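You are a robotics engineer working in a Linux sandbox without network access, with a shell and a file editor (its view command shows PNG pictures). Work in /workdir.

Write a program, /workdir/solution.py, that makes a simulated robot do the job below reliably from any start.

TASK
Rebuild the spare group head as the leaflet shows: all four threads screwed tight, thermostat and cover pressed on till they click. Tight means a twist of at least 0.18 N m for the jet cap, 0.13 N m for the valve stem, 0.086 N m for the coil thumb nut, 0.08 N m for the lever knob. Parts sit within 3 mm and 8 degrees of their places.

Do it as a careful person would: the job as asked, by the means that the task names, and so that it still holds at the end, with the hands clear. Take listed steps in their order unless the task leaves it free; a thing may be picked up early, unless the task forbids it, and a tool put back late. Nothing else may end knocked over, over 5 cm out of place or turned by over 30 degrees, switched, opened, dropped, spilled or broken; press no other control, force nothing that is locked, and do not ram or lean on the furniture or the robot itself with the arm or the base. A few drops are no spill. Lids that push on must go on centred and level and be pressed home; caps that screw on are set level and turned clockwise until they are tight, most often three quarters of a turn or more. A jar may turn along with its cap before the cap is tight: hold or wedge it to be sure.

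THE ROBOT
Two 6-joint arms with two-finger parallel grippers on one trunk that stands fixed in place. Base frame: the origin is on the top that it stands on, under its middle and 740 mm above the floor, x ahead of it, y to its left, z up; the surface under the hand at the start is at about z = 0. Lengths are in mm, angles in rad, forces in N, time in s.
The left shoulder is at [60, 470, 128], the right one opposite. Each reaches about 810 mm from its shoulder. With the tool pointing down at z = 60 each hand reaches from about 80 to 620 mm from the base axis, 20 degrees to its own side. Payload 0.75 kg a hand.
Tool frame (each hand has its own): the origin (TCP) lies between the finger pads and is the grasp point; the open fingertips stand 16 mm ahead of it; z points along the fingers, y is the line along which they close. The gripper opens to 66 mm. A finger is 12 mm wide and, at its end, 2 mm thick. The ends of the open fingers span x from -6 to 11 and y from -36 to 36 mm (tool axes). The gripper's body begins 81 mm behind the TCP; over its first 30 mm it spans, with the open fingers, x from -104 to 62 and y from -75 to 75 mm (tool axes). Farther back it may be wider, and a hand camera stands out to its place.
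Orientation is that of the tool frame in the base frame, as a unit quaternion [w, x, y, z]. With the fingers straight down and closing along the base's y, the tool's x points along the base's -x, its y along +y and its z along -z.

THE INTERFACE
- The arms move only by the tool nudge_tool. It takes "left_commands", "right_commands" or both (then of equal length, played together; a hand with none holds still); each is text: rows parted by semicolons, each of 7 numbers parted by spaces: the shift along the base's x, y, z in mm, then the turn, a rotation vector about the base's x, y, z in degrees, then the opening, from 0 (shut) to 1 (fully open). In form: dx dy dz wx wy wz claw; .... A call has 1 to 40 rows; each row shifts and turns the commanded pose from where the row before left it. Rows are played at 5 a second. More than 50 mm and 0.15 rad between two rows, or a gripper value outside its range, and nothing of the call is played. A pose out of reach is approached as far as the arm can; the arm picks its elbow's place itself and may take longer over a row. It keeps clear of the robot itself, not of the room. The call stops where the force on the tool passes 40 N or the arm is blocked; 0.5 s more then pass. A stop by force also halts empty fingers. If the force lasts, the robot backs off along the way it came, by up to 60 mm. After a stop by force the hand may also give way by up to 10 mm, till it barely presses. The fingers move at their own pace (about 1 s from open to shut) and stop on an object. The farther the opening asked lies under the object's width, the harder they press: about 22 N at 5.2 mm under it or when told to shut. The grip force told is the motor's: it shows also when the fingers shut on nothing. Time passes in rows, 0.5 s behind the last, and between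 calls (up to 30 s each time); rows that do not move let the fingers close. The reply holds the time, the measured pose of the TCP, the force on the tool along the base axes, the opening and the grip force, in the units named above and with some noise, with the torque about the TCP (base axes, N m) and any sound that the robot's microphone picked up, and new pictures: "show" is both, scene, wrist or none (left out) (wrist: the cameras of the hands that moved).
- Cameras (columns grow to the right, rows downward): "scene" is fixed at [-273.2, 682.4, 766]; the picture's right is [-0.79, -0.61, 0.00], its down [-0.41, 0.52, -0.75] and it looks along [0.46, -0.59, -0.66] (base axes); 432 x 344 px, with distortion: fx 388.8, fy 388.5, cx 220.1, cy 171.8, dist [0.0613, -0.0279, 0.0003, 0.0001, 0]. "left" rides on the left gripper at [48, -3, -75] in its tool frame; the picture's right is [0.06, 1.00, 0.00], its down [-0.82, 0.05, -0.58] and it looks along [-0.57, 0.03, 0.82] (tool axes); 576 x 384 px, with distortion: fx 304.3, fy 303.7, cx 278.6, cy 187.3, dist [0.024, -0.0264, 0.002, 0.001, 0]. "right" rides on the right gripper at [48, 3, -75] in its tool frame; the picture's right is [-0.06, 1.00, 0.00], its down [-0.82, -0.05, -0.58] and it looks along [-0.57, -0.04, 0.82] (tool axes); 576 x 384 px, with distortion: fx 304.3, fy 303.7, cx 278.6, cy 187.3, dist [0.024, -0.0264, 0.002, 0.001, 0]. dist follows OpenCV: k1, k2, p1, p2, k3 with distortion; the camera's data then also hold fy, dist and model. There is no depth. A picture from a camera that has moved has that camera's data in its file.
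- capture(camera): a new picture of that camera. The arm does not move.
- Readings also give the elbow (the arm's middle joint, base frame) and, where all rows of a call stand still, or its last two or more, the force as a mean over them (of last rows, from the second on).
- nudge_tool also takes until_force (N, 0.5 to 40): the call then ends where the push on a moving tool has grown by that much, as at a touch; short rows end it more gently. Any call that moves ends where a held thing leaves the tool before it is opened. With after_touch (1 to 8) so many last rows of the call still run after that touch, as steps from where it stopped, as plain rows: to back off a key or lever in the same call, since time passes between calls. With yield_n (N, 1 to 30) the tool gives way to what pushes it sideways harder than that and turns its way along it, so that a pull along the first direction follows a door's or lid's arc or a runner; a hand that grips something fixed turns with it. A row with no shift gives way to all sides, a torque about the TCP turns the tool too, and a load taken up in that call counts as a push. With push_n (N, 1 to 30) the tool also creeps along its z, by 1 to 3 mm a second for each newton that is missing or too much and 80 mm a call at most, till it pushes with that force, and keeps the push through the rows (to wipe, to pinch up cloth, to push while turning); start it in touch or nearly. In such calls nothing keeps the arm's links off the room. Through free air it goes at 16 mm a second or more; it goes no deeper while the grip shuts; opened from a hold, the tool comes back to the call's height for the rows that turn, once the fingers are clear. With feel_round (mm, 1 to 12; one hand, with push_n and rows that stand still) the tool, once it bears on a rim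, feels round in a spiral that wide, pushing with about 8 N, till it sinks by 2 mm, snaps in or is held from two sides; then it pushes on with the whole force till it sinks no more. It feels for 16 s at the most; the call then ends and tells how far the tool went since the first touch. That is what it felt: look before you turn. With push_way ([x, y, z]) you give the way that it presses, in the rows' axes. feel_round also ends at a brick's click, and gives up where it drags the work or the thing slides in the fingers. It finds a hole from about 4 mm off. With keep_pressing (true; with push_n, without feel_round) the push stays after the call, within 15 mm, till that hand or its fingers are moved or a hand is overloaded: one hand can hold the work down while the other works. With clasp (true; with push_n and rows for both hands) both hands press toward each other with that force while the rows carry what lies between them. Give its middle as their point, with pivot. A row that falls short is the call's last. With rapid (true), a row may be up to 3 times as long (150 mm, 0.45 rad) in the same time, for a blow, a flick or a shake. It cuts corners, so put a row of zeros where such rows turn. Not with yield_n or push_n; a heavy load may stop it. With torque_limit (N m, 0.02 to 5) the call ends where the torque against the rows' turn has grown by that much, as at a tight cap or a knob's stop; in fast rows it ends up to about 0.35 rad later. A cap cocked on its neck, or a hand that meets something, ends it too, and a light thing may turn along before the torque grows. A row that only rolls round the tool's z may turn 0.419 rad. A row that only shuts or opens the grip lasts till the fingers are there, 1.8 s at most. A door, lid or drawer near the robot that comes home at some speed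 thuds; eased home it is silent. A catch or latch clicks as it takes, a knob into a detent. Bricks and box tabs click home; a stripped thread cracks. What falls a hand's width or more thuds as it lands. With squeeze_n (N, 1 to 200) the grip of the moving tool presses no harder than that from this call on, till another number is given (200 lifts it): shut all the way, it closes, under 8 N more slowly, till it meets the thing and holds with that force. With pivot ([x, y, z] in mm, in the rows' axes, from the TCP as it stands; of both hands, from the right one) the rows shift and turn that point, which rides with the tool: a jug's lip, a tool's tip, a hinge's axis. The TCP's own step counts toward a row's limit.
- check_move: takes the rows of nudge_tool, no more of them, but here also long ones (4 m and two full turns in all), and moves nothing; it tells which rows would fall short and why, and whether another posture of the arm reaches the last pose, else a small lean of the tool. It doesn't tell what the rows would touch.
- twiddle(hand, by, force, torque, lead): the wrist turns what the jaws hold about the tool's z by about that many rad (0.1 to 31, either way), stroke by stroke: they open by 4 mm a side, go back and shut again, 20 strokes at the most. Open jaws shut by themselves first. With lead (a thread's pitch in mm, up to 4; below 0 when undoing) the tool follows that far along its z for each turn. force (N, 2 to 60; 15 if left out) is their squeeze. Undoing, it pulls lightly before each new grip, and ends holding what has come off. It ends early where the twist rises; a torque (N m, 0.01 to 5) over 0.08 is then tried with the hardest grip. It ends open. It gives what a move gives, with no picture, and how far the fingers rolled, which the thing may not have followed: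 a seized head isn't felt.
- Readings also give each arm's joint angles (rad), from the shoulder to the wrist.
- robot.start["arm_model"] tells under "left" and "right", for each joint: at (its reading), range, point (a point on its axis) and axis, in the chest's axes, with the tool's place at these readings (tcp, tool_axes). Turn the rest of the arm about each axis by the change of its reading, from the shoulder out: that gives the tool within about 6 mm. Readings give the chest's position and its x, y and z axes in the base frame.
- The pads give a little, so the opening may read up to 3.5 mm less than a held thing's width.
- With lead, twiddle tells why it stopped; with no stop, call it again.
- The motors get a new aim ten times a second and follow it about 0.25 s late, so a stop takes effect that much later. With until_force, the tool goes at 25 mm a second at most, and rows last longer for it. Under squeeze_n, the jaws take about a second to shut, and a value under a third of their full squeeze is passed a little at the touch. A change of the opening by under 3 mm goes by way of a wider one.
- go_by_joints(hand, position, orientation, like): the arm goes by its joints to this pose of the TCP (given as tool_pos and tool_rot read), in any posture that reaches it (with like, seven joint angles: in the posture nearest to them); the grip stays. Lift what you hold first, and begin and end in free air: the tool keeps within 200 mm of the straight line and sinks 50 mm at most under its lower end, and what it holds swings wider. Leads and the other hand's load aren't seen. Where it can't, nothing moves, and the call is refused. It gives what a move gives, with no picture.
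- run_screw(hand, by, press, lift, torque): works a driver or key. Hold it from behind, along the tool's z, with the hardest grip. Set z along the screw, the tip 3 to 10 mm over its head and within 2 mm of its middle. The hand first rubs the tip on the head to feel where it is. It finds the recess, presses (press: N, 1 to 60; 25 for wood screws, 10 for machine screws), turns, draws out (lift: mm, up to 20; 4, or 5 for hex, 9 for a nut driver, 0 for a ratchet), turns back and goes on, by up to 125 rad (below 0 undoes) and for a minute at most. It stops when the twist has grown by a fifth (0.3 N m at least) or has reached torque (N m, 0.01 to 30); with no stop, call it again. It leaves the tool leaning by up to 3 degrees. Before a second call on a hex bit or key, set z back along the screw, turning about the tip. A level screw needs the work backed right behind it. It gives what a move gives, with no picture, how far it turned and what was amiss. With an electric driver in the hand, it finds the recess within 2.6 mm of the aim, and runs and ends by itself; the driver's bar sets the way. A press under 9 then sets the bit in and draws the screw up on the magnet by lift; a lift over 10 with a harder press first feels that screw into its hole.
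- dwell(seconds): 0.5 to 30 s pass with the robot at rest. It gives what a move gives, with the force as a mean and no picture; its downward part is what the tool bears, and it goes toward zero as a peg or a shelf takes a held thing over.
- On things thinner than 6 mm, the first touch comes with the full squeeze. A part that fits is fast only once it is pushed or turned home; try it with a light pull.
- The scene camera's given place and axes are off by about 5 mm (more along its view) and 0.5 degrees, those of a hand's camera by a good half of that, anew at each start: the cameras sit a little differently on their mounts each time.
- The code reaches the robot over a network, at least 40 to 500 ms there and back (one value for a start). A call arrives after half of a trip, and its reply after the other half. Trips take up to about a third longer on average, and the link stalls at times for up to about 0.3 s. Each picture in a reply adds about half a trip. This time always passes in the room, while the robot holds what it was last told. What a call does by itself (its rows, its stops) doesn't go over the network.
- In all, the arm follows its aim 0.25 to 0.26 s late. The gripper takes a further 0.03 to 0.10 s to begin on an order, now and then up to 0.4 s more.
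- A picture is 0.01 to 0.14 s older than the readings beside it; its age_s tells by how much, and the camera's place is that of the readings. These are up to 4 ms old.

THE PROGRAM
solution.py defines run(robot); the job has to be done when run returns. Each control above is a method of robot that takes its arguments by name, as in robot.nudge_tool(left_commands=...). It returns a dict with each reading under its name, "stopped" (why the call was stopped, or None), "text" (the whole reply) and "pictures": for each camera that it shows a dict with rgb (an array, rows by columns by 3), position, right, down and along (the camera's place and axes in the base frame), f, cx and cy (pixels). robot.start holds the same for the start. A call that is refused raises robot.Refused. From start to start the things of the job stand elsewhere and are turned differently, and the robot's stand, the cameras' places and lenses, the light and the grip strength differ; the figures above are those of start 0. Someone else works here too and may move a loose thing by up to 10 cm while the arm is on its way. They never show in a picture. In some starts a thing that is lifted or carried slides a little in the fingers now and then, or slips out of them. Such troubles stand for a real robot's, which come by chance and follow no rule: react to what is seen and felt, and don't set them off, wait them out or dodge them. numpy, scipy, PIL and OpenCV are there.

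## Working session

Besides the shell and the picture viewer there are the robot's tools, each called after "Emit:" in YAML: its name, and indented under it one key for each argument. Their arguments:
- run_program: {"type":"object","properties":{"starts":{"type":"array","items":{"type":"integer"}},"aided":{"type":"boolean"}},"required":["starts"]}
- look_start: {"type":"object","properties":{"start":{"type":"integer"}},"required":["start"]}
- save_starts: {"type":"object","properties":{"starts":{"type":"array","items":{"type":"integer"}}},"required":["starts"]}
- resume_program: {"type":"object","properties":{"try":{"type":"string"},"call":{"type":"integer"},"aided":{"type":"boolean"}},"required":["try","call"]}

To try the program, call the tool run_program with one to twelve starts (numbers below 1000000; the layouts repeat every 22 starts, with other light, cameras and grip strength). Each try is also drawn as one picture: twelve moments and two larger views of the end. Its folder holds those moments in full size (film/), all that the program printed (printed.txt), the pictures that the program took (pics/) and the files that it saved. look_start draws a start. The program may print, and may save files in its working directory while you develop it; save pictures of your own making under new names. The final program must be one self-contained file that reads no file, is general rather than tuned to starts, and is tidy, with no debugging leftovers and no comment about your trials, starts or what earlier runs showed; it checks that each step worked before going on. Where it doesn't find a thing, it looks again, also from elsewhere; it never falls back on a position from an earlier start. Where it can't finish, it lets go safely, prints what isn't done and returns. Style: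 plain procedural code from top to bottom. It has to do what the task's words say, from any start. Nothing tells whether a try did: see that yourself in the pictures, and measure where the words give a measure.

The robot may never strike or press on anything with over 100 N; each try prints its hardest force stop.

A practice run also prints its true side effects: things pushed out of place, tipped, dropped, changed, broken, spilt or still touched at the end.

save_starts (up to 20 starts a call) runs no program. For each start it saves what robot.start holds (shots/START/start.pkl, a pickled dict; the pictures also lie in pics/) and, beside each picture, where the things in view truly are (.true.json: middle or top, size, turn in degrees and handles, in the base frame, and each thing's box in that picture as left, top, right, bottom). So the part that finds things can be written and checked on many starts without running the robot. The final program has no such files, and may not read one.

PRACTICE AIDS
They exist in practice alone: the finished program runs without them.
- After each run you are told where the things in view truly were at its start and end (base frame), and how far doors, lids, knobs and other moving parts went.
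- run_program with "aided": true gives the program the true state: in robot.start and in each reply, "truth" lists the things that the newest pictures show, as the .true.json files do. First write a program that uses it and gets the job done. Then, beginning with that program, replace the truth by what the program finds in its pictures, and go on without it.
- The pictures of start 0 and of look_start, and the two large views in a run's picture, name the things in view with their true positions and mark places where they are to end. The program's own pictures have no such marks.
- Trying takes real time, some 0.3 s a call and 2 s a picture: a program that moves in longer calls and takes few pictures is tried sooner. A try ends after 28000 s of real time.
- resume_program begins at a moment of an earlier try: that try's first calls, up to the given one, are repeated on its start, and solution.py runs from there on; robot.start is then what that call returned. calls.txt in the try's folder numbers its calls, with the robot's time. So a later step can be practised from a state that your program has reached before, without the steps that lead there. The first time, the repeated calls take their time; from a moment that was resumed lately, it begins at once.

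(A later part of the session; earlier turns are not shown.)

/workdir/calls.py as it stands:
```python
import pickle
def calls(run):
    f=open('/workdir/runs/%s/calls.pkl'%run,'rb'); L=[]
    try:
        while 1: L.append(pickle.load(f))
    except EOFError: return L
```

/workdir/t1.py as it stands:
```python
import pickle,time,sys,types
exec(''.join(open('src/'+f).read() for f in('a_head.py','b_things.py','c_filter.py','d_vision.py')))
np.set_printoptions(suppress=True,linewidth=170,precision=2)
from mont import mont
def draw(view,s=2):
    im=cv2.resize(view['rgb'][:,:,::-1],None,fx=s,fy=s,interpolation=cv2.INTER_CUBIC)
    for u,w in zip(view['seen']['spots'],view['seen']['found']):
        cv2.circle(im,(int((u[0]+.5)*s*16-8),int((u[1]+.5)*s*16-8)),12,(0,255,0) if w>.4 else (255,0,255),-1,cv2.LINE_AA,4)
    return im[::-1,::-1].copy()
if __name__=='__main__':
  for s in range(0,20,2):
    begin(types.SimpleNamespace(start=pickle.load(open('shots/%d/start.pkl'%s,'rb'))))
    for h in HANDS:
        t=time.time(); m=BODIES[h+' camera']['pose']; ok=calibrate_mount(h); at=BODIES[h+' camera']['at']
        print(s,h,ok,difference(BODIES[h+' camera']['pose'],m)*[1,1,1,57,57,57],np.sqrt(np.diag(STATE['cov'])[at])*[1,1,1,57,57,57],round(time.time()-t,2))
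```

```bash
cd /workdir && cat src/dev.py fake.py show.py jl.py
```

```text
# ======== DEV ONLY
import pickle, time, os, traceback, sys
np.set_printoptions(suppress=True, linewidth=200, precision=2)
DEV = dict(calls=0, n=0, truth={})
def log(*a):
    with open('log.txt', 'a') as f: print(*a, file=f)
def _wrap(name, after):
    f = globals()[name]
    def g(*a, **k):
        r = f(*a, **k); after(r, *a, **k); return r
    globals()[name] = g
def _call(r, control, **k):
    DEV['calls'] += 1
    t = r.get('truth')
    if t:
        for x in (t['things'] if isinstance(t, dict) else t): DEV['truth'].setdefault(DEV['calls'], []).append(x)
    extra = [l for l in r['text'].split('\n') if not any(l.startswith(p) for p in ('clock', 'left_', 'right_', 'chest', 'left joints', 'right joints'))]
    if r['stopped'] or control not in ('nudge_tool', 'capture') or any(l.strip() and 'picture' not in l for l in extra):
        log('   !', DEV['calls'], control, {a: b for a, b in k.items() if 'commands' not in a}, r['stopped'], '|', ' / '.join(extra)[:700])
    with open('calls.pkl', 'ab') as f: pickle.dump((DEV['calls'], control, k, {a: b for a, b in r.items() if a != 'pictures'}, {h: dict(a) for h, a in ARMS.items()}), f)
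_wrap('call', _call)
def _mv(tag):
    def after(r, hand, goal, carried=FINGERTIPS, *a, **k):
        e = -miss(hand, goal, carried); rp = STATE['reply']
        log('  %d %s %s t%.0f z%.1f err %5.2f %5.2f %5.2f rot %4.1f %4.1f %4.1f lead %s w%.1f F%s' % (DEV['calls'], hand[0], tag, rp['clock'], goal[2, 3], *e[:3], *e[3:] / DEG, ''.join('+' if x > .6 else '-' if x < -.6 else '0' for x in lead(hand)), rp[hand + '_grip_width'], rp[hand + '_ft_force']))
    return after
_wrap('steer', _mv('st')); _wrap('travel', _mv('TR'))
def _fing(r, hand, opening, *a, **k): log('  %d fingers %.1f -> %.1f F%.1f' % (DEV['calls'], opening, ARMS[hand]['opening'], STATE['reply'][hand + '_gripper_force']))
_wrap('fingers', _fing)
def _pos(tag):
    def after(r, hand, *a, **k):
        n = DEV.get('part'); rp = STATE['reply']
        log('  %d %s %s %s t%.0f -> %s at' % (DEV['calls'], hand[0], tag, a[0] if np.isscalar(a[0]) else '', rp['clock'], r), in_head(n), 'tilt', (inv(where('head')) @ where(n))[:2, 2] / DEG, ''.join('+' if x > .6 else '-' if x < -.6 else '0' for x in lead(hand)), 'w%.1f F%s' % (rp[hand + '_grip_width'], rp[hand + '_ft_force']))
    return after
_wrap('line_up', _pos('LU')); _wrap('lower', _pos('LO')); _wrap('press', _pos('PR'))
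_wrap('grasp_for', lambda r, h, n: log('  grasp turn %.0f lean %.0f checks %d' % (heading(r @ DOWN) / DEG, np.arccos(-r[2, 2]) / DEG, DEV.pop('checks', 0))))
def _chk(r, *a): DEV['checks'] = DEV.get('checks', 0) + 1; DEV['calls'] += 0
_wrap('reachable', _chk)
def _fit(q, view, names, *a, **k):
    DEV['n'] += 1; hand = view['hand']
    held = [n for n in names if BODIES[n]['parent'] == hand]
    log(' LOOK %d call %d' % (DEV['n'], DEV['calls']), ' '.join('%s %.2f/%d' % (n.replace(' ', '_'), x, c) for n, (x, c) in q.items() if c > 3 and (x < .5 or n in held or n in ('head', 'mat', DEV.get('part')))), *[difference(BODIES[n]['pose'] @ rise(0), pose(turn=(0, 0, 0)))[:3] for n in held], *[BODIES[n]['pose'][:2, 2] / DEG for n in held])
    n = DEV.get('part')
    if n in BODIES and 'head' in BODIES and DEV['calls'] in DEV['truth']:
        T = DEV['truth'][DEV['calls']]; H = [x for x in T if 'head' in x['name']]
        if H and 'head' in names:
            Hf = pose((*H[0]['centre'][:2], 0), (0, 0, H[0]['yaw'] * DEG)) @ pose((-19, 0, 0)); est = place(inv(where('head')) @ where(n), (0, 0, top_of(n) / 2))
            c = min(T, key=lambda x: norm(place(inv(Hf), x['centre']) - est) + 100 * (n.split()[-1] not in x['name']))
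            log('    truth', c['name'], place(inv(Hf), c['centre']), 'tilt', c['tilt'], 'yaw', c['yaw'], c['foot_top_z'], 'est', est, {a: b for a, b in c.items() if a not in ('name', 'centre', 'size', 'yaw', 'tilt', 'foot_top_z', 'box')})
    with open('look%03d.pkl' % DEV['n'], 'wb') as f:
        pickle.dump(dict(view={a: view[a] for a in ('rgb', 'f', 'fy', 'cx', 'cy', 'dist', 'hand')}, seen={a: view['seen'][a].astype(np.float32) for a in ('spots', 'found')} if 'seen' in view else None, names=names, q=q, part=DEV.get('part'), opening=ARMS[hand]['opening'], poses={m: where(m) for m in BODIES}, parents={m: b['parent'] for m, b in BODIES.items()}, call=DEV['calls']), f)
_wrap('fit', _fit)
def checkpoint(tag):
    log('== %s  call %d  t %.0f' % (tag, DEV['calls'], STATE['reply']['clock']))
    with open('ck%04d.pkl' % DEV['calls'], 'wb') as f: pickle.dump((STATE['cov'], {a: b for a, b in STATE.items() if a not in ('robot', 'reply', 'cov')}, ARMS, BODIES, DEV['calls']), f)
def _mark(name):
    f = globals()[name]
    def g(*a, **k):
        for x in a:
            if isinstance(x, str) and x in PARTS: DEV['part'] = x
        checkpoint(name + ' ' + ' '.join(x for x in a if isinstance(x, str))); return f(*a, **k)
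    globals()[name] = g
for _n in ('pick', 'insert', 'screw', 'release'): _mark(_n)
def resume(robot, path):
    cov, st, arms, bodies, DEV['calls'] = pickle.load(open(path, 'rb'))
    STATE.update(st, robot=robot, reply=robot.start, cov=cov); ARMS.update(arms); BODIES.clear(); BODIES.update(bodies)
    for n, b in BODIES.items():
        if n in PARTS: b['shapes'] = PARTS[n]['shapes']
        if n == 'head': b['shapes'] = HEAD
        if n == 'mat': b['shapes'] = MAT
    take_readings(robot.start)
_run = run
def run(robot):
    try: script(robot)
    except Exception:
        log(traceback.format_exc()); print(traceback.format_exc()[-600:])
    log('END calls', DEV['calls'], 'clock', STATE['reply']['clock'], 'cpu', time.process_time())
# crude offline robot, only to catch exceptions
import pickle,numpy as np,os,sys
os.makedirs('/tmp/fk',exist_ok=True); src=open('/workdir/solution.py').read(); st=pickle.load(open('/workdir/shots/0/start.pkl','rb')); os.chdir('/tmp/fk'); os.system('rm -f *')
G={}; exec(src,G)
class R:
    start=st
    def __init__(s): s.r=dict(st); s.q={h:G['joint_angles'](st,h) for h in('left','right')}; s.a=dict(s.q)
    def nudge_tool(s,show=None,**k):
        s.r=dict(s.r)
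        for h in s.q:
            if h+'_commands' in k:
                for row in k[h+'_commands'].split(';'):
                    v=np.array(row.split(),float); assert np.linalg.norm(v[:3])<=50 and np.linalg.norm(v[3:6])<8.6
                    T=G['kinematics'](h,s.q[h])[0]; g=G['pose'](turn=np.radians(v[3:6]))@T; g[:3,3]=T[:3,3]+v[:3]
                    for _ in range(4): T,c=G['kinematics'](h,s.q[h]); s.q[h]=s.q[h]+np.linalg.solve(G['rates_at'](c,T),G['difference'](g,T))
                    re=np.linalg.norm(T[:2,3]-G['SHOULDER'][h][:2]); m=s.q[h]+np.array([0,.07*re-22,5,0,1,0])/1000+np.random.randn(6)*.0007; w=np.array([3.3,5+.03*re,5.5,3.5,4,1.5])/1000; s.a[h]=np.clip(s.a[h],m-w,m+w)
                    s.r['clock']+=.2; s.r[h+'_grip_width']=v[6]*66 or G['PARTS'][G['DEV']['part']]['width']
                T=G['kinematics'](h,s.a[h])[0]; s.r[h+'_tool_pos']=T[:3,3]; s.r[h+'_tool_rot']=np.roll(G['Rotation'].from_matrix(T[:3,:3]).as_quat(),1); s.r[h+'_joint angles']=np.insert(s.a[h],2,0)
        return s.r
    def capture(s,**k): return s.r
    twiddle=dwell=capture
    def check_move(s,**k): return dict(text='')
G["look"]=lambda *a,**k: {}
G["run"](R())
import sys,pickle
from dimfit import *
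def load(run,n):
    d=pickle.load(open('runs/%s/look%03d.pkl'%(run,n),'rb')); d['view']['seen']=d['seen']; return d
if __name__=='__main__':
    run=sys.argv[1]; r,s,cols=map(int,sys.argv[2].split(',')); ims=[]
    for a in sys.argv[3:]:
        n,*nm=a.split(':'); d=load(run,int(n)); P=d['poses']; nm=nm[0].replace('_',' ') if nm else d['part']; v=d['view']
        if r==0: ims.append(draw(v,s)); continue
        T=inv(P[v['hand']+' camera'])@P[nm]; ims.append(crop(v,T,[0,0,50 if nm=='head' else 8],r,s))
        cv2.putText(ims[-1],a,(5,20),0,.6,(0,255,255),2)
    mont(ims,cols,'v/a.png')
import sys
from t1 import *
from calls import *
np.set_printoptions(suppress=True,linewidth=220,precision=1,formatter={'float':lambda x:'%5.1f'%x})
KP=np.array([43,265,227,10,37,10.])
def tau(r,h,q):
    T,c=kinematics(h,q); J=rates_at(c,T); return J[:3].T@np.array(r[h+'_ft_force'])/1000+J[3:].T@np.array(r[h+'_torque'])
if __name__=='__main__':
  L=calls(sys.argv[1]); a,b=int(sys.argv[2]),int(sys.argv[3]); h=sys.argv[4] if len(sys.argv)>4 else 'left'
  for p,c,n in zip(L,L[1:],L[2:]):
    if a<=c[0]<=b:
        A=c[4][h]; N=n[4][h]; P=p[4][h]
        print(c[0],'dq',1000*(A['angles']-P['angles']).clip(-.099,.099),'dcmd',1000*(N['command']-A['command']).clip(-.099,.099),'q-cmd',1000*(A['angles']-N['command']),'tau/kp',1000*tau(c[3],h,A['angles'])/KP)
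```

```bash
cd /workdir && ls runs runs/010 runs/008 | head -80; cat runs/008/log.txt | head -120; cat calls.py sagfit.py t1.py
```

```text
runs:
003_start0
004_start0
005_start2
006_start0
007_start3
007_start4
008_start0
009_start0
010_start0
010_start5
011_start0
import pickle
def calls(run):
    f=open('/workdir/runs/%s/calls.pkl'%run,'rb'); L=[]
    try:
        while 1: L.append(pickle.load(f))
    except EOFError: return L
import sys
from t1 import *
from calls import *
np.set_printoptions(suppress=True,linewidth=220,precision=1,formatter={'float':lambda x:'%6.1f'%x})
def feats(h,q):
    T,c=kinematics(h,q); W=place(T,[0,0,-199.85]); q2=q.copy()
    E=SHOULDER[h]+(spin((-1 if h=='left' else 1)*q[0]) @ pose(turn=(0,q[1],0)))[:3,:3]@[59.5,0,300]
    t=lambda p:-rates_at(c,pose(p))[2]
    e=t(E); e[2:]=0; w=t(W); w[4:]=0
    return np.array([e/100,w/100,(t(T[:3,3])-t(W))/100,(t(place(T,[100,0,0]))-t(T[:3,3]))/100,np.ones(6)]).T
def data(run,h,lim=1e9):
    L=calls(run); st=int(run.split('start')[1]); out=[]
    import os
    q0=L[0][4][h]['command']; C=kinematics(h,q0)[0]; qc=q0.copy(); prev=q0
    for c in L:
        if c[0]>lim or c[3]['stopped'] or 'out of reach' in c[3]['text'] or c[1]=='twiddle': break
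        k=c[2].get(h+'_commands'); q=c[4][h]['angles']
        if k:
            hist=[qc.copy()]
            for row in k.split(';'):
                v=np.array(row.split(),float); p=C[:3,3]+v[:3]; C=pose(turn=v[3:6]*DEG)@C; C[:3,3]=p
                for _ in range(4): T,cc=kinematics(h,qc); qc=qc+np.linalg.solve(rates_at(cc,T),difference(C,T))
                hist.append(qc.copy())
            hist=np.array(hist); side=np.zeros(6)
            for a,b in zip(hist,hist[1:]): side=np.clip(side+(b-a)/np.array([.004,.02,.007,.005,.005,.005]),-1,1)
            moved=(abs(q-prev)>.008)&(abs(side)>.99)
            T,cc=kinematics(h,qc); Ji=inv(rates_at(cc,T)); B=np.c_[Ji[:,:3]*1000,Ji[:,3:]@T[:3,:3]]
            if c[3][h+'_ft_force'][2]<4: out.append((c[0],1000*(q-qc),side,moved,B,feats(h,q),q))
        prev=q
    return out
if __name__=='__main__':
    sets=[(a.split(':')[0],a.split(':')[1]) for a in sys.argv[1:]]; D=[data(r,h) for r,h in sets]; n=len(D); A=[];y=[];J=[];I=[]
    for i,d in enumerate(D):
        for no,e,side,moved,B,F,q in d:
            for j in np.flatnonzero(moved):
                row=np.zeros(6*n+6*7); row[6*i:6*i+6]=B[j]; o=6*n+7*j; row[o:o+5]=F[j]; row[o+5]=-side[j]; row[o+6]=-side[j]*(F[j,1]); A.append(row); y.append(e[j]); J.append(j); I.append((i,no))
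    A=np.array(A); y=np.array(y); J=np.array(J); pr=np.r_[np.tile([8,8,8,20,20,20],n),np.tile([10,10,20,20,5,10,3],6)]; w=np.ones(len(y))/3
    for _ in range(5):
        x=np.linalg.solve(A.T@(A*w[:,None]**2)+np.diag(1/pr**2),A.T@(y*w**2)); r=y-A@x; sd=np.array([1.48*np.median(abs(r[J==j])) for j in range(6)]); w=1/np.sqrt(sd[J]**2+(r/2)**2)
    for s,o,d in zip(sets,x[:6*n].reshape(-1,6),D): print(s,len(d),o)
    print('elbow wrist tool-z tool-x const | half half*load'); print(x[6*n:].reshape(6,7)); print('sd',sd,'rms',np.array([r[J==j].std() for j in range(6)]),np.bincount(J))
import pickle,time,sys,types
exec(''.join(open('src/'+f).read() for f in('a_head.py','b_things.py','c_filter.py','d_vision.py')))
np.set_printoptions(suppress=True,linewidth=170,precision=2)
from mont import mont
def draw(view,s=2):
    im=cv2.resize(view['rgb'][:,:,::-1],None,fx=s,fy=s,interpolation=cv2.INTER_CUBIC)
    for u,w in zip(view['seen']['spots'],view['seen']['found']):
        cv2.circle(im,(int((u[0]+.5)*s*16-8),int((u[1]+.5)*s*16-8)),12,(0,255,0) if w>.4 else (255,0,255),-1,cv2.LINE_AA,4)
    return im[::-1,::-1].copy()
if __name__=='__main__':
  for s in range(0,20,2):
    begin(types.SimpleNamespace(start=pickle.load(open('shots/%d/start.pkl'%s,'rb'))))
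    for h in HANDS:
        t=time.time(); m=BODIES[h+' camera']['pose']; ok=calibrate_mount(h); at=BODIES[h+' camera']['at']
        print(s,h,ok,difference(BODIES[h+' camera']['pose'],m)*[1,1,1,57,57,57],np.sqrt(np.diag(STATE['cov'])[at])*[1,1,1,57,57,57],round(time.time()-t,2))ls: cannot access 'runs/010': No such file or directory
ls: cannot access 'runs/008': No such file or directory
cat: runs/008/log.txt: No such file or directory
```

View /workdir/start0/pics/000_scene.png

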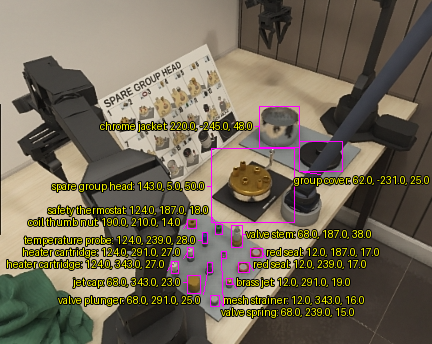

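```bash
cd /workdir && ls runs/011_start0 runs/010_start0 | head -70; cat runs/008_start0/log.txt | cut -c1-220 | head -150; tail -30 solution.py
```

```text
runs/010_start0:
calls.pkl
calls.txt
ck0009.pkl
ck0016.pkl
film
film.png
log.txt
look001.pkl
look002.pkl
look003.pkl
look004.pkl
look005.pkl
look006.pkl
look007.pkl
look008.pkl
look009.pkl
look010.pkl
look011.pkl
look012.pkl
look013.pkl
pics
printed.txt
solution.py

runs/011_start0:
calls.pkl
calls.txt
film
film.png
log.txt
pics
printed.txt
solution.py
steps.pkl
 LOOK 1 call 0 
 LOOK 2 call 0 
  1 l TR t5 z182.2 err -0.94 -1.25  0.80 rot  0.3 -0.6 -0.0 lead -0++-- w66.1 F[-0.9, -0.3, 0.9]
 LOOK 3 call 1 mat 0.77/268
  2 l TR t11 z109.0 err -1.46  1.14 -0.54 rot  0.1  0.2  0.2 lead -++--- w66.1 F[0.8, 0.9, 1.3]
 LOOK 4 call 2 mat 0.74/288 spring 0.41/4
  3 l TR t15 z195.3 err  2.25 -1.33  0.57 rot -0.4  0.1  0.2 lead ++--+0 w66.1 F[-0.7, 3.9, -1.3]
 LOOK 5 call 3 head 0.74/768
  4 l TR t20 z131.3 err -1.25 -0.67 -0.88 rot  0.2 -0.7 -0.2 lead -+++-- w66.1 F[-0.5, -1.2, 1.3]
 LOOK 6 call 4 head 0.71/740
== pick left jet seal  call 4  t 20
  5 l TR t25 z41.0 err -2.68  2.82 -0.94 rot -0.2  0.2 -0.1 lead -+000- w55.0 F[-0.5, 0.7, 2.6]
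 LOOK 7 call 5 mat 0.75/161 jet_seal 0.65/91
  6 l st t27 z27.0 err -0.82  0.52 -0.39 rot  0.1 -0.3 -0.4 lead -++0-- w34.7 F[0.2, -0.7, 0.9]
  7 l st t28 z17.0 err -0.74  0.08  1.46 rot  0.9 -0.4 -0.5 lead -++--+ w34.7 F[0.3, 0.1, 2.0]
  8 l st t29 z14.5 err -0.33 -0.22  0.89 rot  1.1 -0.5 -0.1 lead -+0--+ w34.7 F[-0.6, -0.5, 2.2]
  9 l st t30 z14.0 err -0.15  0.10  0.74 rot  1.2 -0.5  0.1 lead 0+0-0+ w34.7 F[-0.9, -0.8, 1.2]
  10 fingers 0.0 -> 24.8 F22.2
  11 l st t32 z35.0 err  1.12  1.79 -2.17 rot -1.7  0.2  0.3 lead 0-00+0 w24.8 F[-1.1, -1.9, -1.5]
== insert left jet seal  call 11  t 32
  12 l TR t37 z93.3 err  2.81 -0.44 -2.26 rot -0.7  0.2  0.2 lead +++-0+ w24.8 F[0.5, -0.5, 0.6]
 LOOK 8 call 12 jet_seal 0.54/124 head 0.57/406 [ 2.74 -0.19 14.85] [5.99 1.05]
    truth red seal [30.  2. 95.] tilt 5 yaw -90.0 [91.0, 98.0] est [29.62  2.25 94.15] {}
  13 l st t38 z84.3 err  2.36 -0.00 -0.82 rot  0.0 -0.0  0.3 lead ++-0++ w24.8 F[-1.4, 4.4, -1.0]
  14 l st t39 z79.3 err -0.68 -0.62  0.24 rot  0.5  0.8  0.6 lead ++0+0+ w24.8 F[-0.8, 4.3, 0.3]
 LOOK 9 call 14 jet_seal 0.58/123 head 0.59/439 [ 2.8  -0.24 14.65] [6.53 1.14]
    truth red seal [30. -1. 82.] tilt 8 yaw -90.0 [78.0, 87.0] est [29.59 -0.92 81.86] {}
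  15 l st t40 z76.3 err -0.11 -1.72  3.09 rot -0.4  0.4  1.0 lead 0+0-++ w24.8 F[0.0, -0.9, 2.2]
  16 l st t41 z75.3 err  0.00  0.28 -2.97 rot  0.8  0.4  1.0 lead 0+0-+- w24.8 F[0.4, 1.4, -0.7]
  17 l st t42 z75.3 err -0.11  0.75 -3.16 rot  0.9  0.4  1.0 lead 0+0-0+ w24.8 F[0.1, 2.7, -1.1]
  18 l st t43 z75.3 err  0.67 -1.10 -3.69 rot  0.4  0.2  1.0 lead 0+00-- w24.8 F[0.3, 0.0, 3.2]
  19 l st t44 z75.3 err -0.49  0.53 -3.48 rot  0.9  0.6  0.5 lead 0+0++0 w24.8 F[-0.5, 0.1, 0.2]
  20 l st t45 z75.3 err -0.51  0.74 -3.42 rot  0.9  0.7 -0.4 lead 0-0+0- w24.8 F[1.0, -3.2, -4.3]
  21 l st t46 z68.3 err -0.51  0.81  3.90 rot  0.9  0.7 -0.6 lead 0-00-- w24.8 F[0.3, -0.3, -1.1]
  22 l st t47 z58.6 err -0.22  0.38  5.02 rot -0.1  0.5 -0.6 lead 00++-- w24.8 F[2.0, -2.6, 3.4]
 LOOK 10 call 22 jet_seal 0.58/90 head 0.53/452 [ 2.87 -0.23 14.57] [6.01 1.63]
    truth red seal [30.  0. 66.] tilt 8 yaw -91.0 [62.0, 70.0] est [29.   -0.43 65.96] {}
== release left jet seal  call 22  t 47
  23 fingers 31.0 -> 30.5 F0.0
  24 l st t50 z95.2 err -0.74  1.17 -1.47 rot -1.0 -0.1  0.0 lead 0-+0+- w30.6 F[0.1, -1.6, -1.3]
  25 fingers 60.0 -> 59.7 F0.1
 LOOK 11 call 25 jet_seal 0.72/88 head 0.61/494
    truth red seal [29.  0. 64.] tilt 0 yaw -91.0 [62.0, 66.0] est [28.37 -0.37 65.95] {}
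== pick left valve seal  call 25  t 51
  26 l TR t57 z41.0 err  0.25 -0.58  4.50 rot  0.1  0.4  0.1 lead +++--+ w54.6 F[1.5, -0.9, 1.8]
 LOOK 12 call 26 mat 0.60/144 valve_seal 0.67/93
  27 l st t59 z27.0 err  1.19 -1.31  0.92 rot -0.2  0.3  0.0 lead +++--+ w34.5 F[0.1, -0.2, 1.3]
  28 l st t60 z17.0 err  0.29 -0.24 -0.03 rot  1.1  0.0  0.0 lead ++0--+ w34.5 F[0.0, 0.2, 0.7]
  29 l st t60 z14.5 err -0.31  0.48  0.27 rot  1.4 -0.1  0.0 lead +++0-+ w34.5 F[-0.8, 0.6, 1.8]
  30 fingers 0.0 -> 24.4 F22.2
  31 l st t63 z35.0 err  0.21  1.12 -2.20 rot -1.5  0.1 -0.5 lead 0-00+- w24.4 F[-1.1, -1.6, -1.2]
== insert left valve seal  call 31  t 63
  32 l TR t67 z93.3 err -0.11 -1.50 -1.20 rot -0.3 -0.4  0.5 lead -++0-- w24.4 F[-1.0, 1.7, 0.2]
 LOOK 13 call 32 valve_seal 0.55/125 head 0.66/481 [ 4.37  0.01 14.43] [ 5.69 -1.11]
    truth red seal [-24.   1.  95.] tilt 1 yaw -90.0 [92.0, 97.0] est [-24.5    1.1   94.22] {}
  33 l st t68 z84.3 err -1.73  2.71 -0.49 rot  0.2  0.4 -0.4 lead +++-++ w24.4 F[0.6, 2.4, -0.3]
  34 l st t69 z79.3 err -0.36  1.53 -1.93 rot  0.6 -0.1 -0.4 lead 0++--+ w24.4 F[-0.7, 3.6, 0.6]
 LOOK 14 call 34 valve_seal 0.67/125 head 0.63/477 [ 4.41 -0.05 14.23] [ 6.17 -1.23]
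    truth red seal [-27.   0.  80.] tilt 6 yaw -90.0 [76.0, 83.0] est [-27.25  -0.55  79.54] {}
  35 l st t70 z76.3 err  0.13 -1.41  1.19 rot -0.5 -0.0 -0.2 lead 0++--+ w24.4 F[-0.8, 0.5, 0.8]
  36 l st t71 z75.3 err  0.21 -1.46  0.88 rot -0.5 -0.0  0.0 lead 0+00++ w24.4 F[0.3, 0.6, 1.4]
  37 l st t72 z75.3 err  0.02  1.13 -1.61 rot  0.6  0.0 -0.0 lead 0++0++ w24.4 F[0.2, 0.4, 0.6]
  38 l st t73 z75.3 err -0.08  0.98 -1.61 rot  0.5 -0.0  0.5 lead 0++0-+ w24.4 F[0.5, 2.1, 0.1]
  39 l st t74 z75.3 err  0.17 -2.02 -1.67 rot -0.3 -0.1  0.5 lead 0++00- w24.4 F[0.3, 1.0, 3.1]
  40 l st t75 z75.3 err  0.03 -0.32 -1.91 rot  0.2 -0.1  0.5 lead 0++0+- w24.4 F[-0.1, -0.1, 0.1]
  41 l st t76 z68.3 err -0.08  0.82  2.62 rot  0.8  0.1 -0.1 lead 0++00- w24.4 F[-1.0, -0.5, 1.5]
  42 l st t77 z58.6 err  0.02 -0.04  5.78 rot  1.0 -0.1  1.6 lead 0++0-+ w24.4 F[-0.3, 4.1, 9.1]
 LOOK 15 call 42 valve_seal 0.71/87 head 0.58/498 [ 4.46 -0.03 14.13] [ 6.3  -0.95]
    truth red seal [-25.   0.  66.] tilt 7 yaw -88.0 [62.0, 70.0] est [-25.62   0.08  66.35] {}
== release left valve seal  call 42  t 77
  43 fingers 31.0 -> 31.5 F0.1
  44 l st t81 z95.1 err -0.21  2.15 -3.96 rot -0.4  0.1 -2.0 lead 0-+00- w31.5 F[0.1, -0.7, -1.9]
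  45 fingers 60.0 -> 60.4 F0.1
 LOOK 16 call 45 valve_seal 0.78/91 head 0.66/586
    truth red seal [-25.   0.  64.] tilt 0 yaw -89.0 [62.0, 66.0] est [-25.77   0.65  65.43] {}
== pick left jet  call 45  t 82
  46 l TR t87 z50.4 err  0.03 -3.75  2.87 rot -1.0  0.1 -0.5 lead ++++-+ w40.4 F[0.2, 0.6, 1.4]
 LOOK 17 call 46 mat 0.65/245 jet 0.76/50
  47 l st t88 z36.3 err  0.98 -0.32  0.86 rot -0.6 -0.2 -0.3 lead +++0-+ w20.3 F[0.8, -0.3, 1.5]
  48 l st t90 z23.9 err -0.04  0.74  0.65 rot  1.5 -0.8 -0.2 lead ++00-+ w20.3 F[0.1, 0.0, 1.0]
  49 l st t90 z21.4 err -0.34  0.43  0.82 rot  1.6 -0.8 -0.0 lead 0+00-+ w20.3 F[0.9, 0.9, 1.2]
  50 l st t91 z20.9 err -0.44 -0.93  1.08 rot  1.3 -0.7  0.3 lead +00--+ w20.3 F[-0.4, 0.1, 1.3]
  51 l st t92 z20.9 err  0.29 -0.44 -0.06 rot  1.6 -1.0  0.2 lead ++00-+ w20.3 F[-0.3, 0.6, 1.5]
  52 fingers 0.0 -> 11.0 F22.4
  53 l st t94 z27.9 err  0.82  1.86 -1.63 rot -2.3  0.6 -0.1 lead 0-0+0- w11.0 F[-0.4, -1.1, -2.0]
== insert left jet  call 53  t 94
  54 l TR t100 z93.3 err  0.52 -1.74 -4.41 rot -0.3 -0.2  0.5 lead -++-0- w11.0 F[-0.7, -0.7, 1.7]
 LOOK 18 call 54 jet 0.41/68 head 0.70/325 [ 2.8   0.01 28.86] [ 2.53 -0.06]
    truth brass jet [ 31.   1. 100.] tilt 0 yaw -90.0 [90.0, 111.0] est [30.69  0.61 98.87] {}
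  55 l st t101 z84.3 err  0.49  0.61 -1.43 rot  0.2 -0.0  0.4 lead -++0+- w11.0 F[-0.6, 0.9, 0.7]
  56 l st t102 z79.3 err  0.05  0.85 -2.76 rot  0.8  0.2  0.5 lead 0+++-- w11.0 F[0.5, 1.0, 0.2]
 LOOK 19 call 56 jet 0.47/69 head 0.68/322 [ 2.84 -0.03 28.82] [2.5  0.11]
    truth brass jet [29.  0. 88.] tilt 2 yaw -90.0 [78.0, 99.0] est [27.96  0.19 86.99] {}
  57 l st t103 z76.3 err -0.71  0.83  0.56 rot  0.8  0.6  0.5 lead 0+++-+ w11.0 F[0.2, 1.8, -0.2]
  58 l st t104 z75.3 err  0.67 -0.31  1.48 rot  0.5  0.3  0.5 lead 0++--+ w11.0 F[-0.1, 0.8, 0.3]
  59 l st t105 z75.3 err  0.51 -0.97  1.36 rot  0.3  0.3  1.2 lead 0+++0+ w11.0 F[-0.9, 1.4, -1.0]
  60 l st t106 z75.3 err -0.61 -0.05  1.14 rot  0.6  0.6  1.0 lead 0++++- w11.0 F[-0.2, 1.4, 0.2]
  61 l st t106 z75.3 err  0.38  0.55  1.23 rot  0.8  0.4  0.5 lead 0++-0- w11.0 F[1.2, 0.4, 0.5]
  62 l st t107 z75.3 err  0.71  0.40  1.12 rot  0.7  0.2  1.8 lead 0++0-+ w11.0 F[-0.1, 3.3, -1.3]
  63 l st t108 z68.3 err  0.19 -0.23  3.37 rot  1.1  0.4  1.5 lead 0+++-- w11.0 F[-1.4, 6.1, 5.3]
  64 l st t110 z59.3 err -0.11 -0.12  2.86 rot  0.6  0.4  1.4 lead 0++0-- w11.0 F[0.6, 2.9, 12.8]
 LOOK 20 call 64 jet 0.49/56 head 0.63/305 [ 2.85 -0.02 28.81] [2.56 0.06]
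    truth brass jet [30.  0. 74.] tilt 1 yaw -89.0 [63.0, 84.0] est [29.84 -0.13 72.33] {}
== release left jet  call 64  t 110
  65 fingers 16.4 -> 16.6 F1.2
  66 l st t113 z108.6 err -0.91  1.75 -5.96 rot -0.8  0.1 -0.5 lead --+0+- w16.0 F[-0.8, -0.4, -2.4]
  67 fingers 60.0 -> 59.9 F0.0
 LOOK 21 call 67 jet 0.40/53 head 0.66/471
    truth brass jet [30.  0. 74.] tilt 0 yaw -89.0 [63.0, 84.0] est [29.48  0.07 72.81] {}
== pick left strainer  call 67  t 114
  68 l TR t120 z45.9 err -0.44 -3.31  3.07 rot -0.9  0.3 -0.5 lead ++++-+ w46.0 F[-0.1, 0.0, 1.8]
 LOOK 22 call 68 mat 0.66/324 strainer 0.69/77
  69 l st t122 z31.8 err  0.64 -0.33  1.64 rot -0.3 -0.3 -0.1 lead +++0-0 w25.8 F[0.1, 0.2, 1.2]
  70 l st t123 z28.8 err  0.59  0.00  1.47 rot  0.3 -0.5 -0.2 lead ++00-+ w25.8 F[-0.6, -0.4, 1.5]
  71 l st t124 z15.8 err  0.25 -0.17 11.88 rot  0.2 -0.4 -0.2 lead +++0-+ w25.8 F[0.6, -0.9, 2.4]
  72 l st t124 z13.3 err  0.34  0.02 14.05 rot  0.2 -0.4 -0.2 lead +++0-+ w25.8 F[0.0, 0.6, 2.1]
  73 l st t125 z12.8 err  0.29  0.35 14.37 rot  0.3 -0.5 -0.2 lead +++0-+ w25.8 F[0.2, -0.7, 1.4]
  74 l st t126 z12.8 err  0.44  0.55 14.18 rot  0.3 -0.5 -0.2 lead +++0-+ w25.8 F[-0.1, -0.5, 0.9]
  75 l st t127 z12.8 err  0.48  0.74 13.99 rot  0.3 -0.5 -0.2 lead 0++0-+ w25.8 F[0.5, 1.2, 1.4]
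  76 l st t128 z12.8 err  0.56  0.95 13.87 rot  0.4 -0.5 -0.3 lead 0++0-+ w25.8 F[1.5, 0.1, 1.4]
  77 l st t129 z12.8 err  0.63  1.04 13.80 rot  0.4 -0.5 -0.3 lead 0++0-+ w25.8 F[0.3, 1.3, 1.7]
  78 fingers 0.0 -> 0.0 F17.1
  79 l st t131 z27.8 err  1.41  2.30  0.33 rot -1.3  0.4 -0.6 lead +-+0-0 w0.0 F[0.0, -0.3, -2.6]
== insert left strainer  call 79  t 131
  80 l TR t137 z103.0 err -16.36 -21.34 -30.55 rot  0.1  2.1  0.7 lead --+-+- w0.0 F[0.2, -1.3, 1.4]
 LOOK 23 call 80 strainer 0.02/52 head 0.61/250 [ 1.92 -0.05 34.95] [1.75 0.45]
    truth brass jet [30.  0. 74.] tilt 0 yaw -89.0 [63.0, 84.0] est [ 50.02 -15.49  80.5 ] {}
  81 l st t139 z94.0 err -14.36 -15.13 -32.06 rot  1.4  2.1 -0.1 lead --+-+- w0.0 F[0.4, -5.8, -0.5]
  82 l st t141 z89.0 err -7.67 -9.53 -27.22 rot  2.1  1.4  0.0 lead --+-0- w0.0 F[1.1, -5.5, -0.9]
 LOOK 24 call 82 strainer 0.03/24 head 0.59/242 [ 1.91 -0.05 34.93] [1.48 0.56]
    truth brass jet [30.  0. 74.] tilt 0 yaw -89.0 [63.0, 84.0] est [39.37 -7.42 69.86] {}
  83 l st t143 z86.0 err -5.88 -7.67 -22.32 rot  2.4  0.3 -0.8 lead --+-++ w0.0 F[-0.9, -8.4, 0.1]
  84 l st t144 z85.0 err -5.73 -4.25 -19.69 rot  1.3  0.4 -0.5 lead --+-0- w0.0 F[0.3, -5.4, 0.2]
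  85 l st t145 z85.0 err  3.16  4.24 -16.65 rot  2.5  0.2  0.3 lead 0-+-0- w0.0 F[0.7, -2.7, -1.0]
  86 l st t146 z85.0 err -0.45 -1.01 -11.35 rot  0.9  0.4  0.1 lead +-+00- w0.0 F[0.6, -4.0, -0.4]
  87 l st t147 z85.0 err -0.30  1.17 -8.05 rot  1.2  0.1  0.0 lead 0-+-+- w0.0 F[-0.5, -1.0, -0.6]
  88 l st t148 z85.0 err -0.08  1.25 -1.87 rot  0.9  0.0 -0.4 lead 0-+0-- w0.0 F[0.6, -0.2, -1.8]
  89 l st t149 z78.0 err  0.91 -2.96  4.93 rot -0.3 -0.3 -0.0 lead 00+0-+ w0.0 F[1.1, -4.6, 0.1]
  90 l st t151 z70.3 err -0.31 -0.74  1.34 rot -0.4 -0.1 -0.1 lead 00+00+ w0.0 F[0.3, -6.1, 0.2]
 LOOK 25 call 90 strainer 0.36/29 head 0.63/277 [ 1.97 -0.11 34.89] [1.14 0.57]
    truth brass jet [29.  0. 74.] tilt 0 yaw -105.0 [63.0, 84.0] est [29.86 -0.02 79.69] {}
== release left strainer  call 90  t 151
  91 fingers 22.0 -> 21.9 F0.0
  92 l st t154 z129.6 err -0.25 -0.34 -0.06 rot -2.4 -0.4 -1.2 lead 0-+++0 w21.9 F[0.6, 0.0, -1.4]
  93 fingers 60.0 -> 60.2 F0.0
 LOOK 26 call 93 strainer 0.26/77 head 0.70/438
    truth brass jet [29.  0. 74.] tilt 0 yaw -105.0 [63.0, 84.0] est [29.    0.03 82.37] {}
== pick left jet cap  call 93  t 155
  94 l TR t160 z59.9 err -3.75  4.40 22.17 rot -1.1 -1.5 -0.4 lead -+++-- w57.0 F[0.1, 0.0, 1.6]
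 LOOK 27 call 94 mat 0.60/404 jet_cap 0.65/106
            if isinstance(x, str) and x in PARTS: DEV['part'] = x
        checkpoint(name + ' ' + ' '.join(x for x in a if isinstance(x, str))); return f(*a, **k)
    globals()[name] = g
for _n in ('pick', 'insert', 'screw', 'release'): _mark(_n)
def resume(robot, path):
    cov, st, arms, bodies, DEV['calls'] = pickle.load(open(path, 'rb'))
    STATE.update(st, robot=robot, reply=robot.start, cov=cov); ARMS.update(arms); BODIES.clear(); BODIES.update(bodies)
    for n, b in BODIES.items():
        if n in PARTS: b['shapes'] = PARTS[n]['shapes']
        if n == 'head': b['shapes'] = HEAD
        if n == 'mat': b['shapes'] = MAT
    take_readings(robot.start)
_run = run
def run(robot):
    try: script(robot)
    except Exception:
        log(traceback.format_exc()); print(traceback.format_exc()[-600:])
    log('END calls', DEV['calls'], 'clock', STATE['reply']['clock'], 'cpu', time.process_time())
def script(robot):
    begin(robot); h='left'; arm=ARMS[h]; out=[]
    add_body('head', HEAD, None, pose((155, 30, 0), (0, 0, -np.pi / 2)), spread(25, .1, .03, 15))
    travel(h,pose((150,20,150))@spin(-np.pi/2)@DOWN)
    def step(j,d,w):
        aim=arm['command'].copy(); aim[j]+=d/1000; mid=aim.copy(); mid[5]+=w*DEG
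        rows=rows_between(h,arm['command'],mid)+rows_between(h,mid,aim)+[np.zeros(6)]
        call('nudge_tool',**as_commands(h,rows)); arm['command']=aim; out.append((j,d,w,aim,arm['angles']))
    for w in (3,0,-6):
        for j,seq in ((4,[0,0,0,5,5,2,2,2,2,2,2,0,0,-5,-5,-2,-2,-2,-2,-2,-2,5]),(1,[20,10,10,10,0,0,-20,-20,-20,-20,-10,0,20,20]),(2,[10,5,2,2,2,0,-10,-5,-2,-2,-2,0]),(0,[5,5,2,2,-5,-5,-2,-2])):
            for d in seq: step(j,d,w)
    pickle.dump(out,open('steps.pkl','wb'))
```

```bash
cd /workdir && cat runs/010_start5/log.txt | cut -c1-220; python3 jl.py 010_start5 1 60 | cut -c1-220; python3 - <<'E'
from calls import *
L=calls('010_start5'); print(L[-1][3]['text']); print(L[-1][2])
E
```

```text
 LOOK 1 call 0 
 LOOK 2 call 0 
  1 r TR t6 z196.8 err  1.06 -0.88 -1.63 rot  0.4  0.0 -0.3 lead ++--+- w65.9 F[-0.7, -3.2, -1.4]
 LOOK 3 call 1 head 0.65/617
  2 r TR t11 z132.6 err  0.07  2.17  0.36 rot  0.2 -0.7  0.2 lead -+++-- w65.9 F[-0.6, -0.5, 0.9]
 LOOK 4 call 2 head 0.61/709
  3 r TR t15 z194.7 err  0.35  0.63  3.41 rot  0.1  0.1  0.1 lead --++-+ w65.9 F[0.0, 2.8, 0.8]
 LOOK 5 call 3 jacket 0.45/328
  4 r TR t19 z147.3 err -0.45 -0.63  1.79 rot -0.3  0.0  0.2 lead 0++0-0 w65.9 F[0.2, -0.9, 1.3]
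 LOOK 6 call 4 
  5 r TR t23 z190.0 err  0.29 -0.75  0.08 rot -0.1  0.2  0.2 lead 0+-0-+ w65.9 F[-1.7, -0.9, -0.7]
  6 l TR t27 z181.6 err -1.91 -0.50 -0.74 rot  0.3 -0.5 -0.0 lead -0++-- w66.0 F[-0.7, -1.6, 1.0]
 LOOK 7 call 6 mat 0.70/257 jet_cap 0.49/45 spring 0.39/32
  7 l TR t33 z108.2 err -0.60  1.16  1.44 rot -0.1  0.5  0.2 lead +++--+ w66.0 F[-0.4, 0.5, 1.9]
 LOOK 8 call 7 mat 0.65/291
  8 l TR t37 z194.7 err -2.43  1.27 -1.65 rot  0.2  0.3  0.1 lead ++--+- w66.0 F[-0.4, 3.0, -0.6]
 LOOK 9 call 8 head 0.67/747
  9 l TR t42 z130.6 err  0.95 -1.23 -1.34 rot -0.1 -0.5  0.1 lead 0+++0- w66.0 F[0.3, -0.5, 1.2]
 LOOK 10 call 9 head 0.60/743
== pick left jet seal  call 9  t 42
  grasp turn 15 lean 0 checks 1
  10 l TR t47 z41.0 err -0.48 -0.29  2.69 rot -0.1  0.2 -0.1 lead +++0-+ w55.1 F[-0.1, -1.0, 1.7]
 LOOK 11 call 10 mat 0.73/156 jet_seal 0.81/125 spring 0.12/11
  11 l st t49 z26.0 err  0.70  0.38  0.60 rot -0.1 -0.3 -0.2 lead +++0-0 w34.8 F[-0.1, 0.7, 2.0]
  12 l st t50 z17.0 err -0.58  0.58 -1.10 rot -0.0 -0.3 -0.3 lead +++00+ w34.8 F[0.0, 0.3, 1.9]
  13 l st t52 z14.3 err  1.42  1.02 -0.60 rot  0.4 -0.4  0.3 lead 0+00-0 w34.8 F[0.2, 1.1, 0.8]
  14 l st t52 z14.0 err -0.74  0.15 -0.22 rot  0.0 -0.5 -0.0 lead 0+0+-- w34.8 F[0.0, 1.5, 1.0]
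  15 fingers 0.0 -> 24.9 F29.0
  16 l st t55 z31.6 err  0.03  0.46  0.00 rot -0.0 -0.2  0.2 lead ---++- w24.9 F[0.6, -0.6, -2.6]
== insert left jet seal  call 16  t 55
  17 l TR t60 z94.0 err  0.38  0.38 -3.54 rot -0.1  0.6  0.4 lead ++0-+- w24.9 F[0.6, -0.1, 1.9]
 LOOK 12 call 17 head 0.49/468 jet_seal 0.56/155 [ 1.25  0.02 14.54] [1.25 0.15]
    truth red seal [30.37 -0.85 94.  ] tilt 3 yaw -101.0 [91.0, 96.0] est [29.48 -0.52 92.96] {}
  18 l st t61 z81.0 err  0.28  0.66 -1.36 rot -0.7  0.3  0.0 lead ++--++ w24.9 F[-0.3, -1.0, 0.7]
 LOOK 13 call 18 head 0.50/461 jet_seal 0.54/155 [ 1.2   0.01 14.63] [2.09 0.27]
    truth red seal [28.22 -0.25 82.  ] tilt 3 yaw -101.0 [80.0, 85.0] est [28.29  0.21 81.62] {}
  21 l LU  t65 -> True at [ 0.41  0.45 77.17] tilt [-1.86  0.01] +0+00+ w24.9 F[-0.7, 4.0, 0.8]
  22 l LO 8.173348487403985 t66 -> True at [ 1.37  0.33 72.36] tilt [-1.78  0.25] ++0-++ w24.9 F[1.5, 1.1, 8.4]
Traceback (most recent call last):
  File "solution.py", line 1135, in run
    try: script(robot)
         ~~~~~~^^^^^^^
  File "solution.py", line 1141, in script
    for name in PARTS: fit_part(name)
                       ~~~~~~~~^^^^^^
  File "solution.py", line 1046, in fit_part
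    insert(hand, name)
    ~~~~~~^^^^^^^^^^^^
  File "solution.py", line 1122, in g
    checkpoint(name + ' ' + ' '.join(x for x in a if isinstance(x, str))); return f(*a, **k)
                                                                                  ~^^^^^^^^^
  File "solution.py", line 963, in insert
    enter(hand, name)
    ~~~~~^^^^^^^^^^^^
  File "solution.py", line 950, in enter
    call('capture', camera=hand)
    ~~~~^^^^^^^^^^^^^^^^^^^^^^^^
  File "solution.py", line 1071, in g
    r = f(*a, **k); after(r, *a, **k); return r
  File "solution.py", line 614, in call
    take_readings(reply)
    ~~~~~~~~~~~~~^^^^^^^
  File "solution.py", line 394, in take_readings
    angles = joint_angles(reply, hand)
  File "solution.py", line 286, in joint_angles
    angles = np.delete(np.array(reply[hand + '_joint angles'], float), 2)
                                ~~~~~^^^^^^^^^^^^^^^^^^^^^^^^
KeyError: 'left_joint angles'

2 dq [ -1.1  -0.0   0.1   1.6  -0.5   0.6] dcmd [  0.0   0.0   0.0   0.0   0.0   0.0] q-cmd [ -1.1  -0.1   0.4   1.6  -1.6   0.7] tau/kp [  1.2  -1.0  -0.9   3.8   2.7   2.0]
3 dq [  0.0  -0.4   0.3   0.0  -0.8   0.0] dcmd [  0.0   0.0   0.0   0.0   0.0   0.0] q-cmd [ -1.1  -0.5   0.7   1.6  -2.4   0.7] tau/kp [  0.5  -1.1  -0.7   3.1   1.7  -0.0]
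4 dq [ -0.5   0.1  -0.1   0.2  -0.1  -0.2] dcmd [  0.0   0.0   0.0   0.0   0.0   0.0] q-cmd [ -1.5  -0.3   0.5   1.8  -2.5   0.5] tau/kp [  0.9   0.3   0.7   2.5   2.2  -1.0]
5 dq [  0.0   0.0   0.0   0.0   0.0   0.0] dcmd [  0.0   0.0   0.0   0.0   0.0   0.0] q-cmd [ -1.5  -0.3   0.5   1.8  -2.5   0.5] tau/kp [ -2.5   0.7   0.4 -12.1  -1.3   2.0]
6 dq [ 99.0 -99.0  99.0 -11.0 -99.0  99.0] dcmd [ 99.0 -99.0  99.0  -0.7 -99.0  99.0] q-cmd [ 17.4  -6.1  -1.6  -8.4   5.6  19.0] tau/kp [  3.9   0.1  -2.3  16.1  -5.3  -1.1]
7 dq [-99.0 -99.0  99.0  61.5 -99.0 -99.0] dcmd [-99.0 -92.2  99.0  45.3 -99.0 -99.0] q-cmd [ -8.3 -23.0  -2.5   7.7  13.6  -8.2] tau/kp [  1.1  -0.9  -1.3   2.0   5.4  -0.7]
8 dq [ 99.0  99.0 -99.0  -7.9  99.0  43.2] dcmd [ 99.0  99.0 -99.0  -9.3  99.0  31.4] q-cmd [ -1.1 -14.5  19.3   9.1  -3.4   3.5] tau/kp [ -2.0  -0.2   3.3 -11.0  15.0   1.5]
9 dq [ 22.0  99.0 -30.5 -12.7 -99.0  99.0] dcmd [ 18.3  99.0 -16.5   3.5 -99.0  99.0] q-cmd [  2.6  -9.5   5.4  -7.1  -1.2   5.2] tau/kp [ -1.6  -1.7  -1.8  -1.4  -0.6  -2.6]
10 dq [ 99.0 -99.0  99.0  11.2 -99.0 -99.0] dcmd [ 99.0 -99.0  99.0  -0.8 -99.0 -99.0] q-cmd [ -2.2 -27.1   0.7   4.9  13.0  -3.8] tau/kp [ -1.2  -1.5  -3.2  -2.9  -3.7   1.1]
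11 dq [  4.6  41.4  34.0 -11.8 -71.3  10.5] dcmd [  2.6  41.6  32.0  -8.3 -68.5   6.1] q-cmd [ -0.2 -27.3   2.7   1.4  10.3   0.6] tau/kp [  1.1  -1.3  -0.7   8.5   4.8   2.3]
12 dq [  5.4  31.0  15.2  -0.0 -45.3   3.6] dcmd [  2.9  27.0  13.4   0.0 -39.5   7.3] q-cmd [  2.3 -23.4   4.6   1.3   4.5  -3.1] tau/kp [  0.4  -1.2  -1.0   2.0   3.9   0.2]
13 dq [ -7.0   8.7   0.7  -1.2  -1.7   3.9] dcmd [ -8.4   7.9  -2.0   0.0  -7.9   0.9] q-cmd [  3.7 -22.5   7.2   0.1  10.8  -0.1] tau/kp [  0.7   0.1   1.7   0.0   9.0  -0.8]
14 dq [ 10.7   0.2  -0.6  -4.0  -5.3   9.0] dcmd [  9.8  -2.9   0.0  -0.6  -3.6  -0.2] q-cmd [  4.7 -19.4   6.6  -3.3   9.1   9.1] tau/kp [  2.4   0.0   2.0   3.3  10.3  -0.9]
15 dq [ -0.4   0.3   0.3   1.5  -1.4  -1.8] dcmd [  0.0   0.0   0.0   0.0   0.0   0.0] q-cmd [  4.2 -19.1   6.9  -1.8   7.6   7.3] tau/kp [ -3.1  -0.0   2.2 -10.6   9.1  -1.0]
16 dq [  3.4 -51.2 -26.9  -3.1  78.3   8.3] dcmd [  0.0 -70.0 -35.8  -2.5  85.0   6.3] q-cmd [  7.6  -0.3  15.9  -2.4   0.9   9.2] tau/kp [ -4.6   1.9   1.7  -9.8  -4.1   1.9]
17 dq [-99.0  99.0 -99.0  25.7  99.0 -99.0] dcmd [-99.0  99.0 -99.0  11.5  99.0 -99.0] q-cmd [  1.8 -11.8  13.0  11.9  -1.1   2.2] tau/kp [ -6.7  -3.3  -2.5 -10.8   0.4   0.3]
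18 dq [  0.5  17.0   9.7  -5.7 -12.3  -5.6] dcmd [  3.8  22.5   0.0  -6.3  -1.5   1.1] q-cmd [ -1.6 -17.4  22.7  12.5 -11.9  -4.6] tau/kp [  6.2  -1.1  -1.5  10.0  -2.2  -1.6]
19 dq [ -0.3   1.6  -8.2   1.7  -1.2   0.4] dcmd [  0.3  -8.0  -3.1   7.5 -12.3  -4.7] q-cmd [ -2.2  -7.7  17.6   6.7  -0.7   0.6] tau/kp [ 10.7   2.0   5.3  10.8  20.4  -5.0]
20 dq [  0.1   0.5  10.7  -0.0  -9.3  -4.3] dcmd [  0.9   0.1  13.8   1.7  -1.2   0.0] q-cmd [ -2.9  -7.3  14.4   4.9  -8.9  -3.7] tau/kp [ -0.7  -0.8  -1.1  -4.7  -1.0   0.3]
21 dq [  0.1   1.3   0.0  -0.1   0.7  -2.9] dcmd [  1.2   0.0   4.2   0.0  -9.3  -3.9] q-cmd [ -4.0  -6.0  10.2   4.9   1.2  -2.7] tau/kp [ -1.3  -0.8   3.8  -5.9  22.9   1.1]
clock: 66.5
left_tool_pos: [158.1, -26.8, 86.9]
left_tool_rot: [-0.002, 0.662, 0.749, -0.028]
left_ft_force: [1.5, 1.1, 8.4]
left_mean force: [0.71, 2.07, 8.22]
left_torque: [0.19, -0.05, -0.01]
left_grip_width: 24.9
left_gripper_force: 29.1
left_joint angles: [1.358, 0.55, 0.0, 1.244, 0.049, 1.318, -0.103]
left_elbow: [104.4, 266.4, 354.0]
right_tool_pos: [216.1, -292.3, 206.7]
right_tool_rot: [0.017, -0.455, 0.89, -0.016]
right_ft_force: [-1.5, 0.0, -0.4]
right_mean force: [-0.65, -0.03, -0.13]
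right_torque: [0.0, -0.01, 0.0]
right_grip_width: 65.9
right_gripper_force: 0.1
right_joint angles: [0.885, -0.415, 0.0, 2.056, -0.042, 1.484, -0.058]
right_elbow: [19.8, -522.9, 425.6]
left joints allow a turn about the tool's z of: [2.967, -3.142]
chest position: [0.1, 0.1, 128.0]
chest axes: [[1.0, 0.0, 0.0], [0.0, 1.0, 0.0], [0.0, 0.0, 1.0]]
{'left_commands': '0.5091 0.1557 -6.9511 0.7146 0.1467 -0.1042 0.0000;-0.0512 0.2399 -2.7905 0.3079 0.0657 -0.0000 0.0000;-0.0544 0.2550 -2.7894 0.3079 0.0657 -0.0000 0.0000;0.0000 0.0000 0.0000 0.0000 0.0000 0.0000 0.0000;0.0000 0.0000 0.0000 0.0000 0.0000 0.0000 0.0000'}
```

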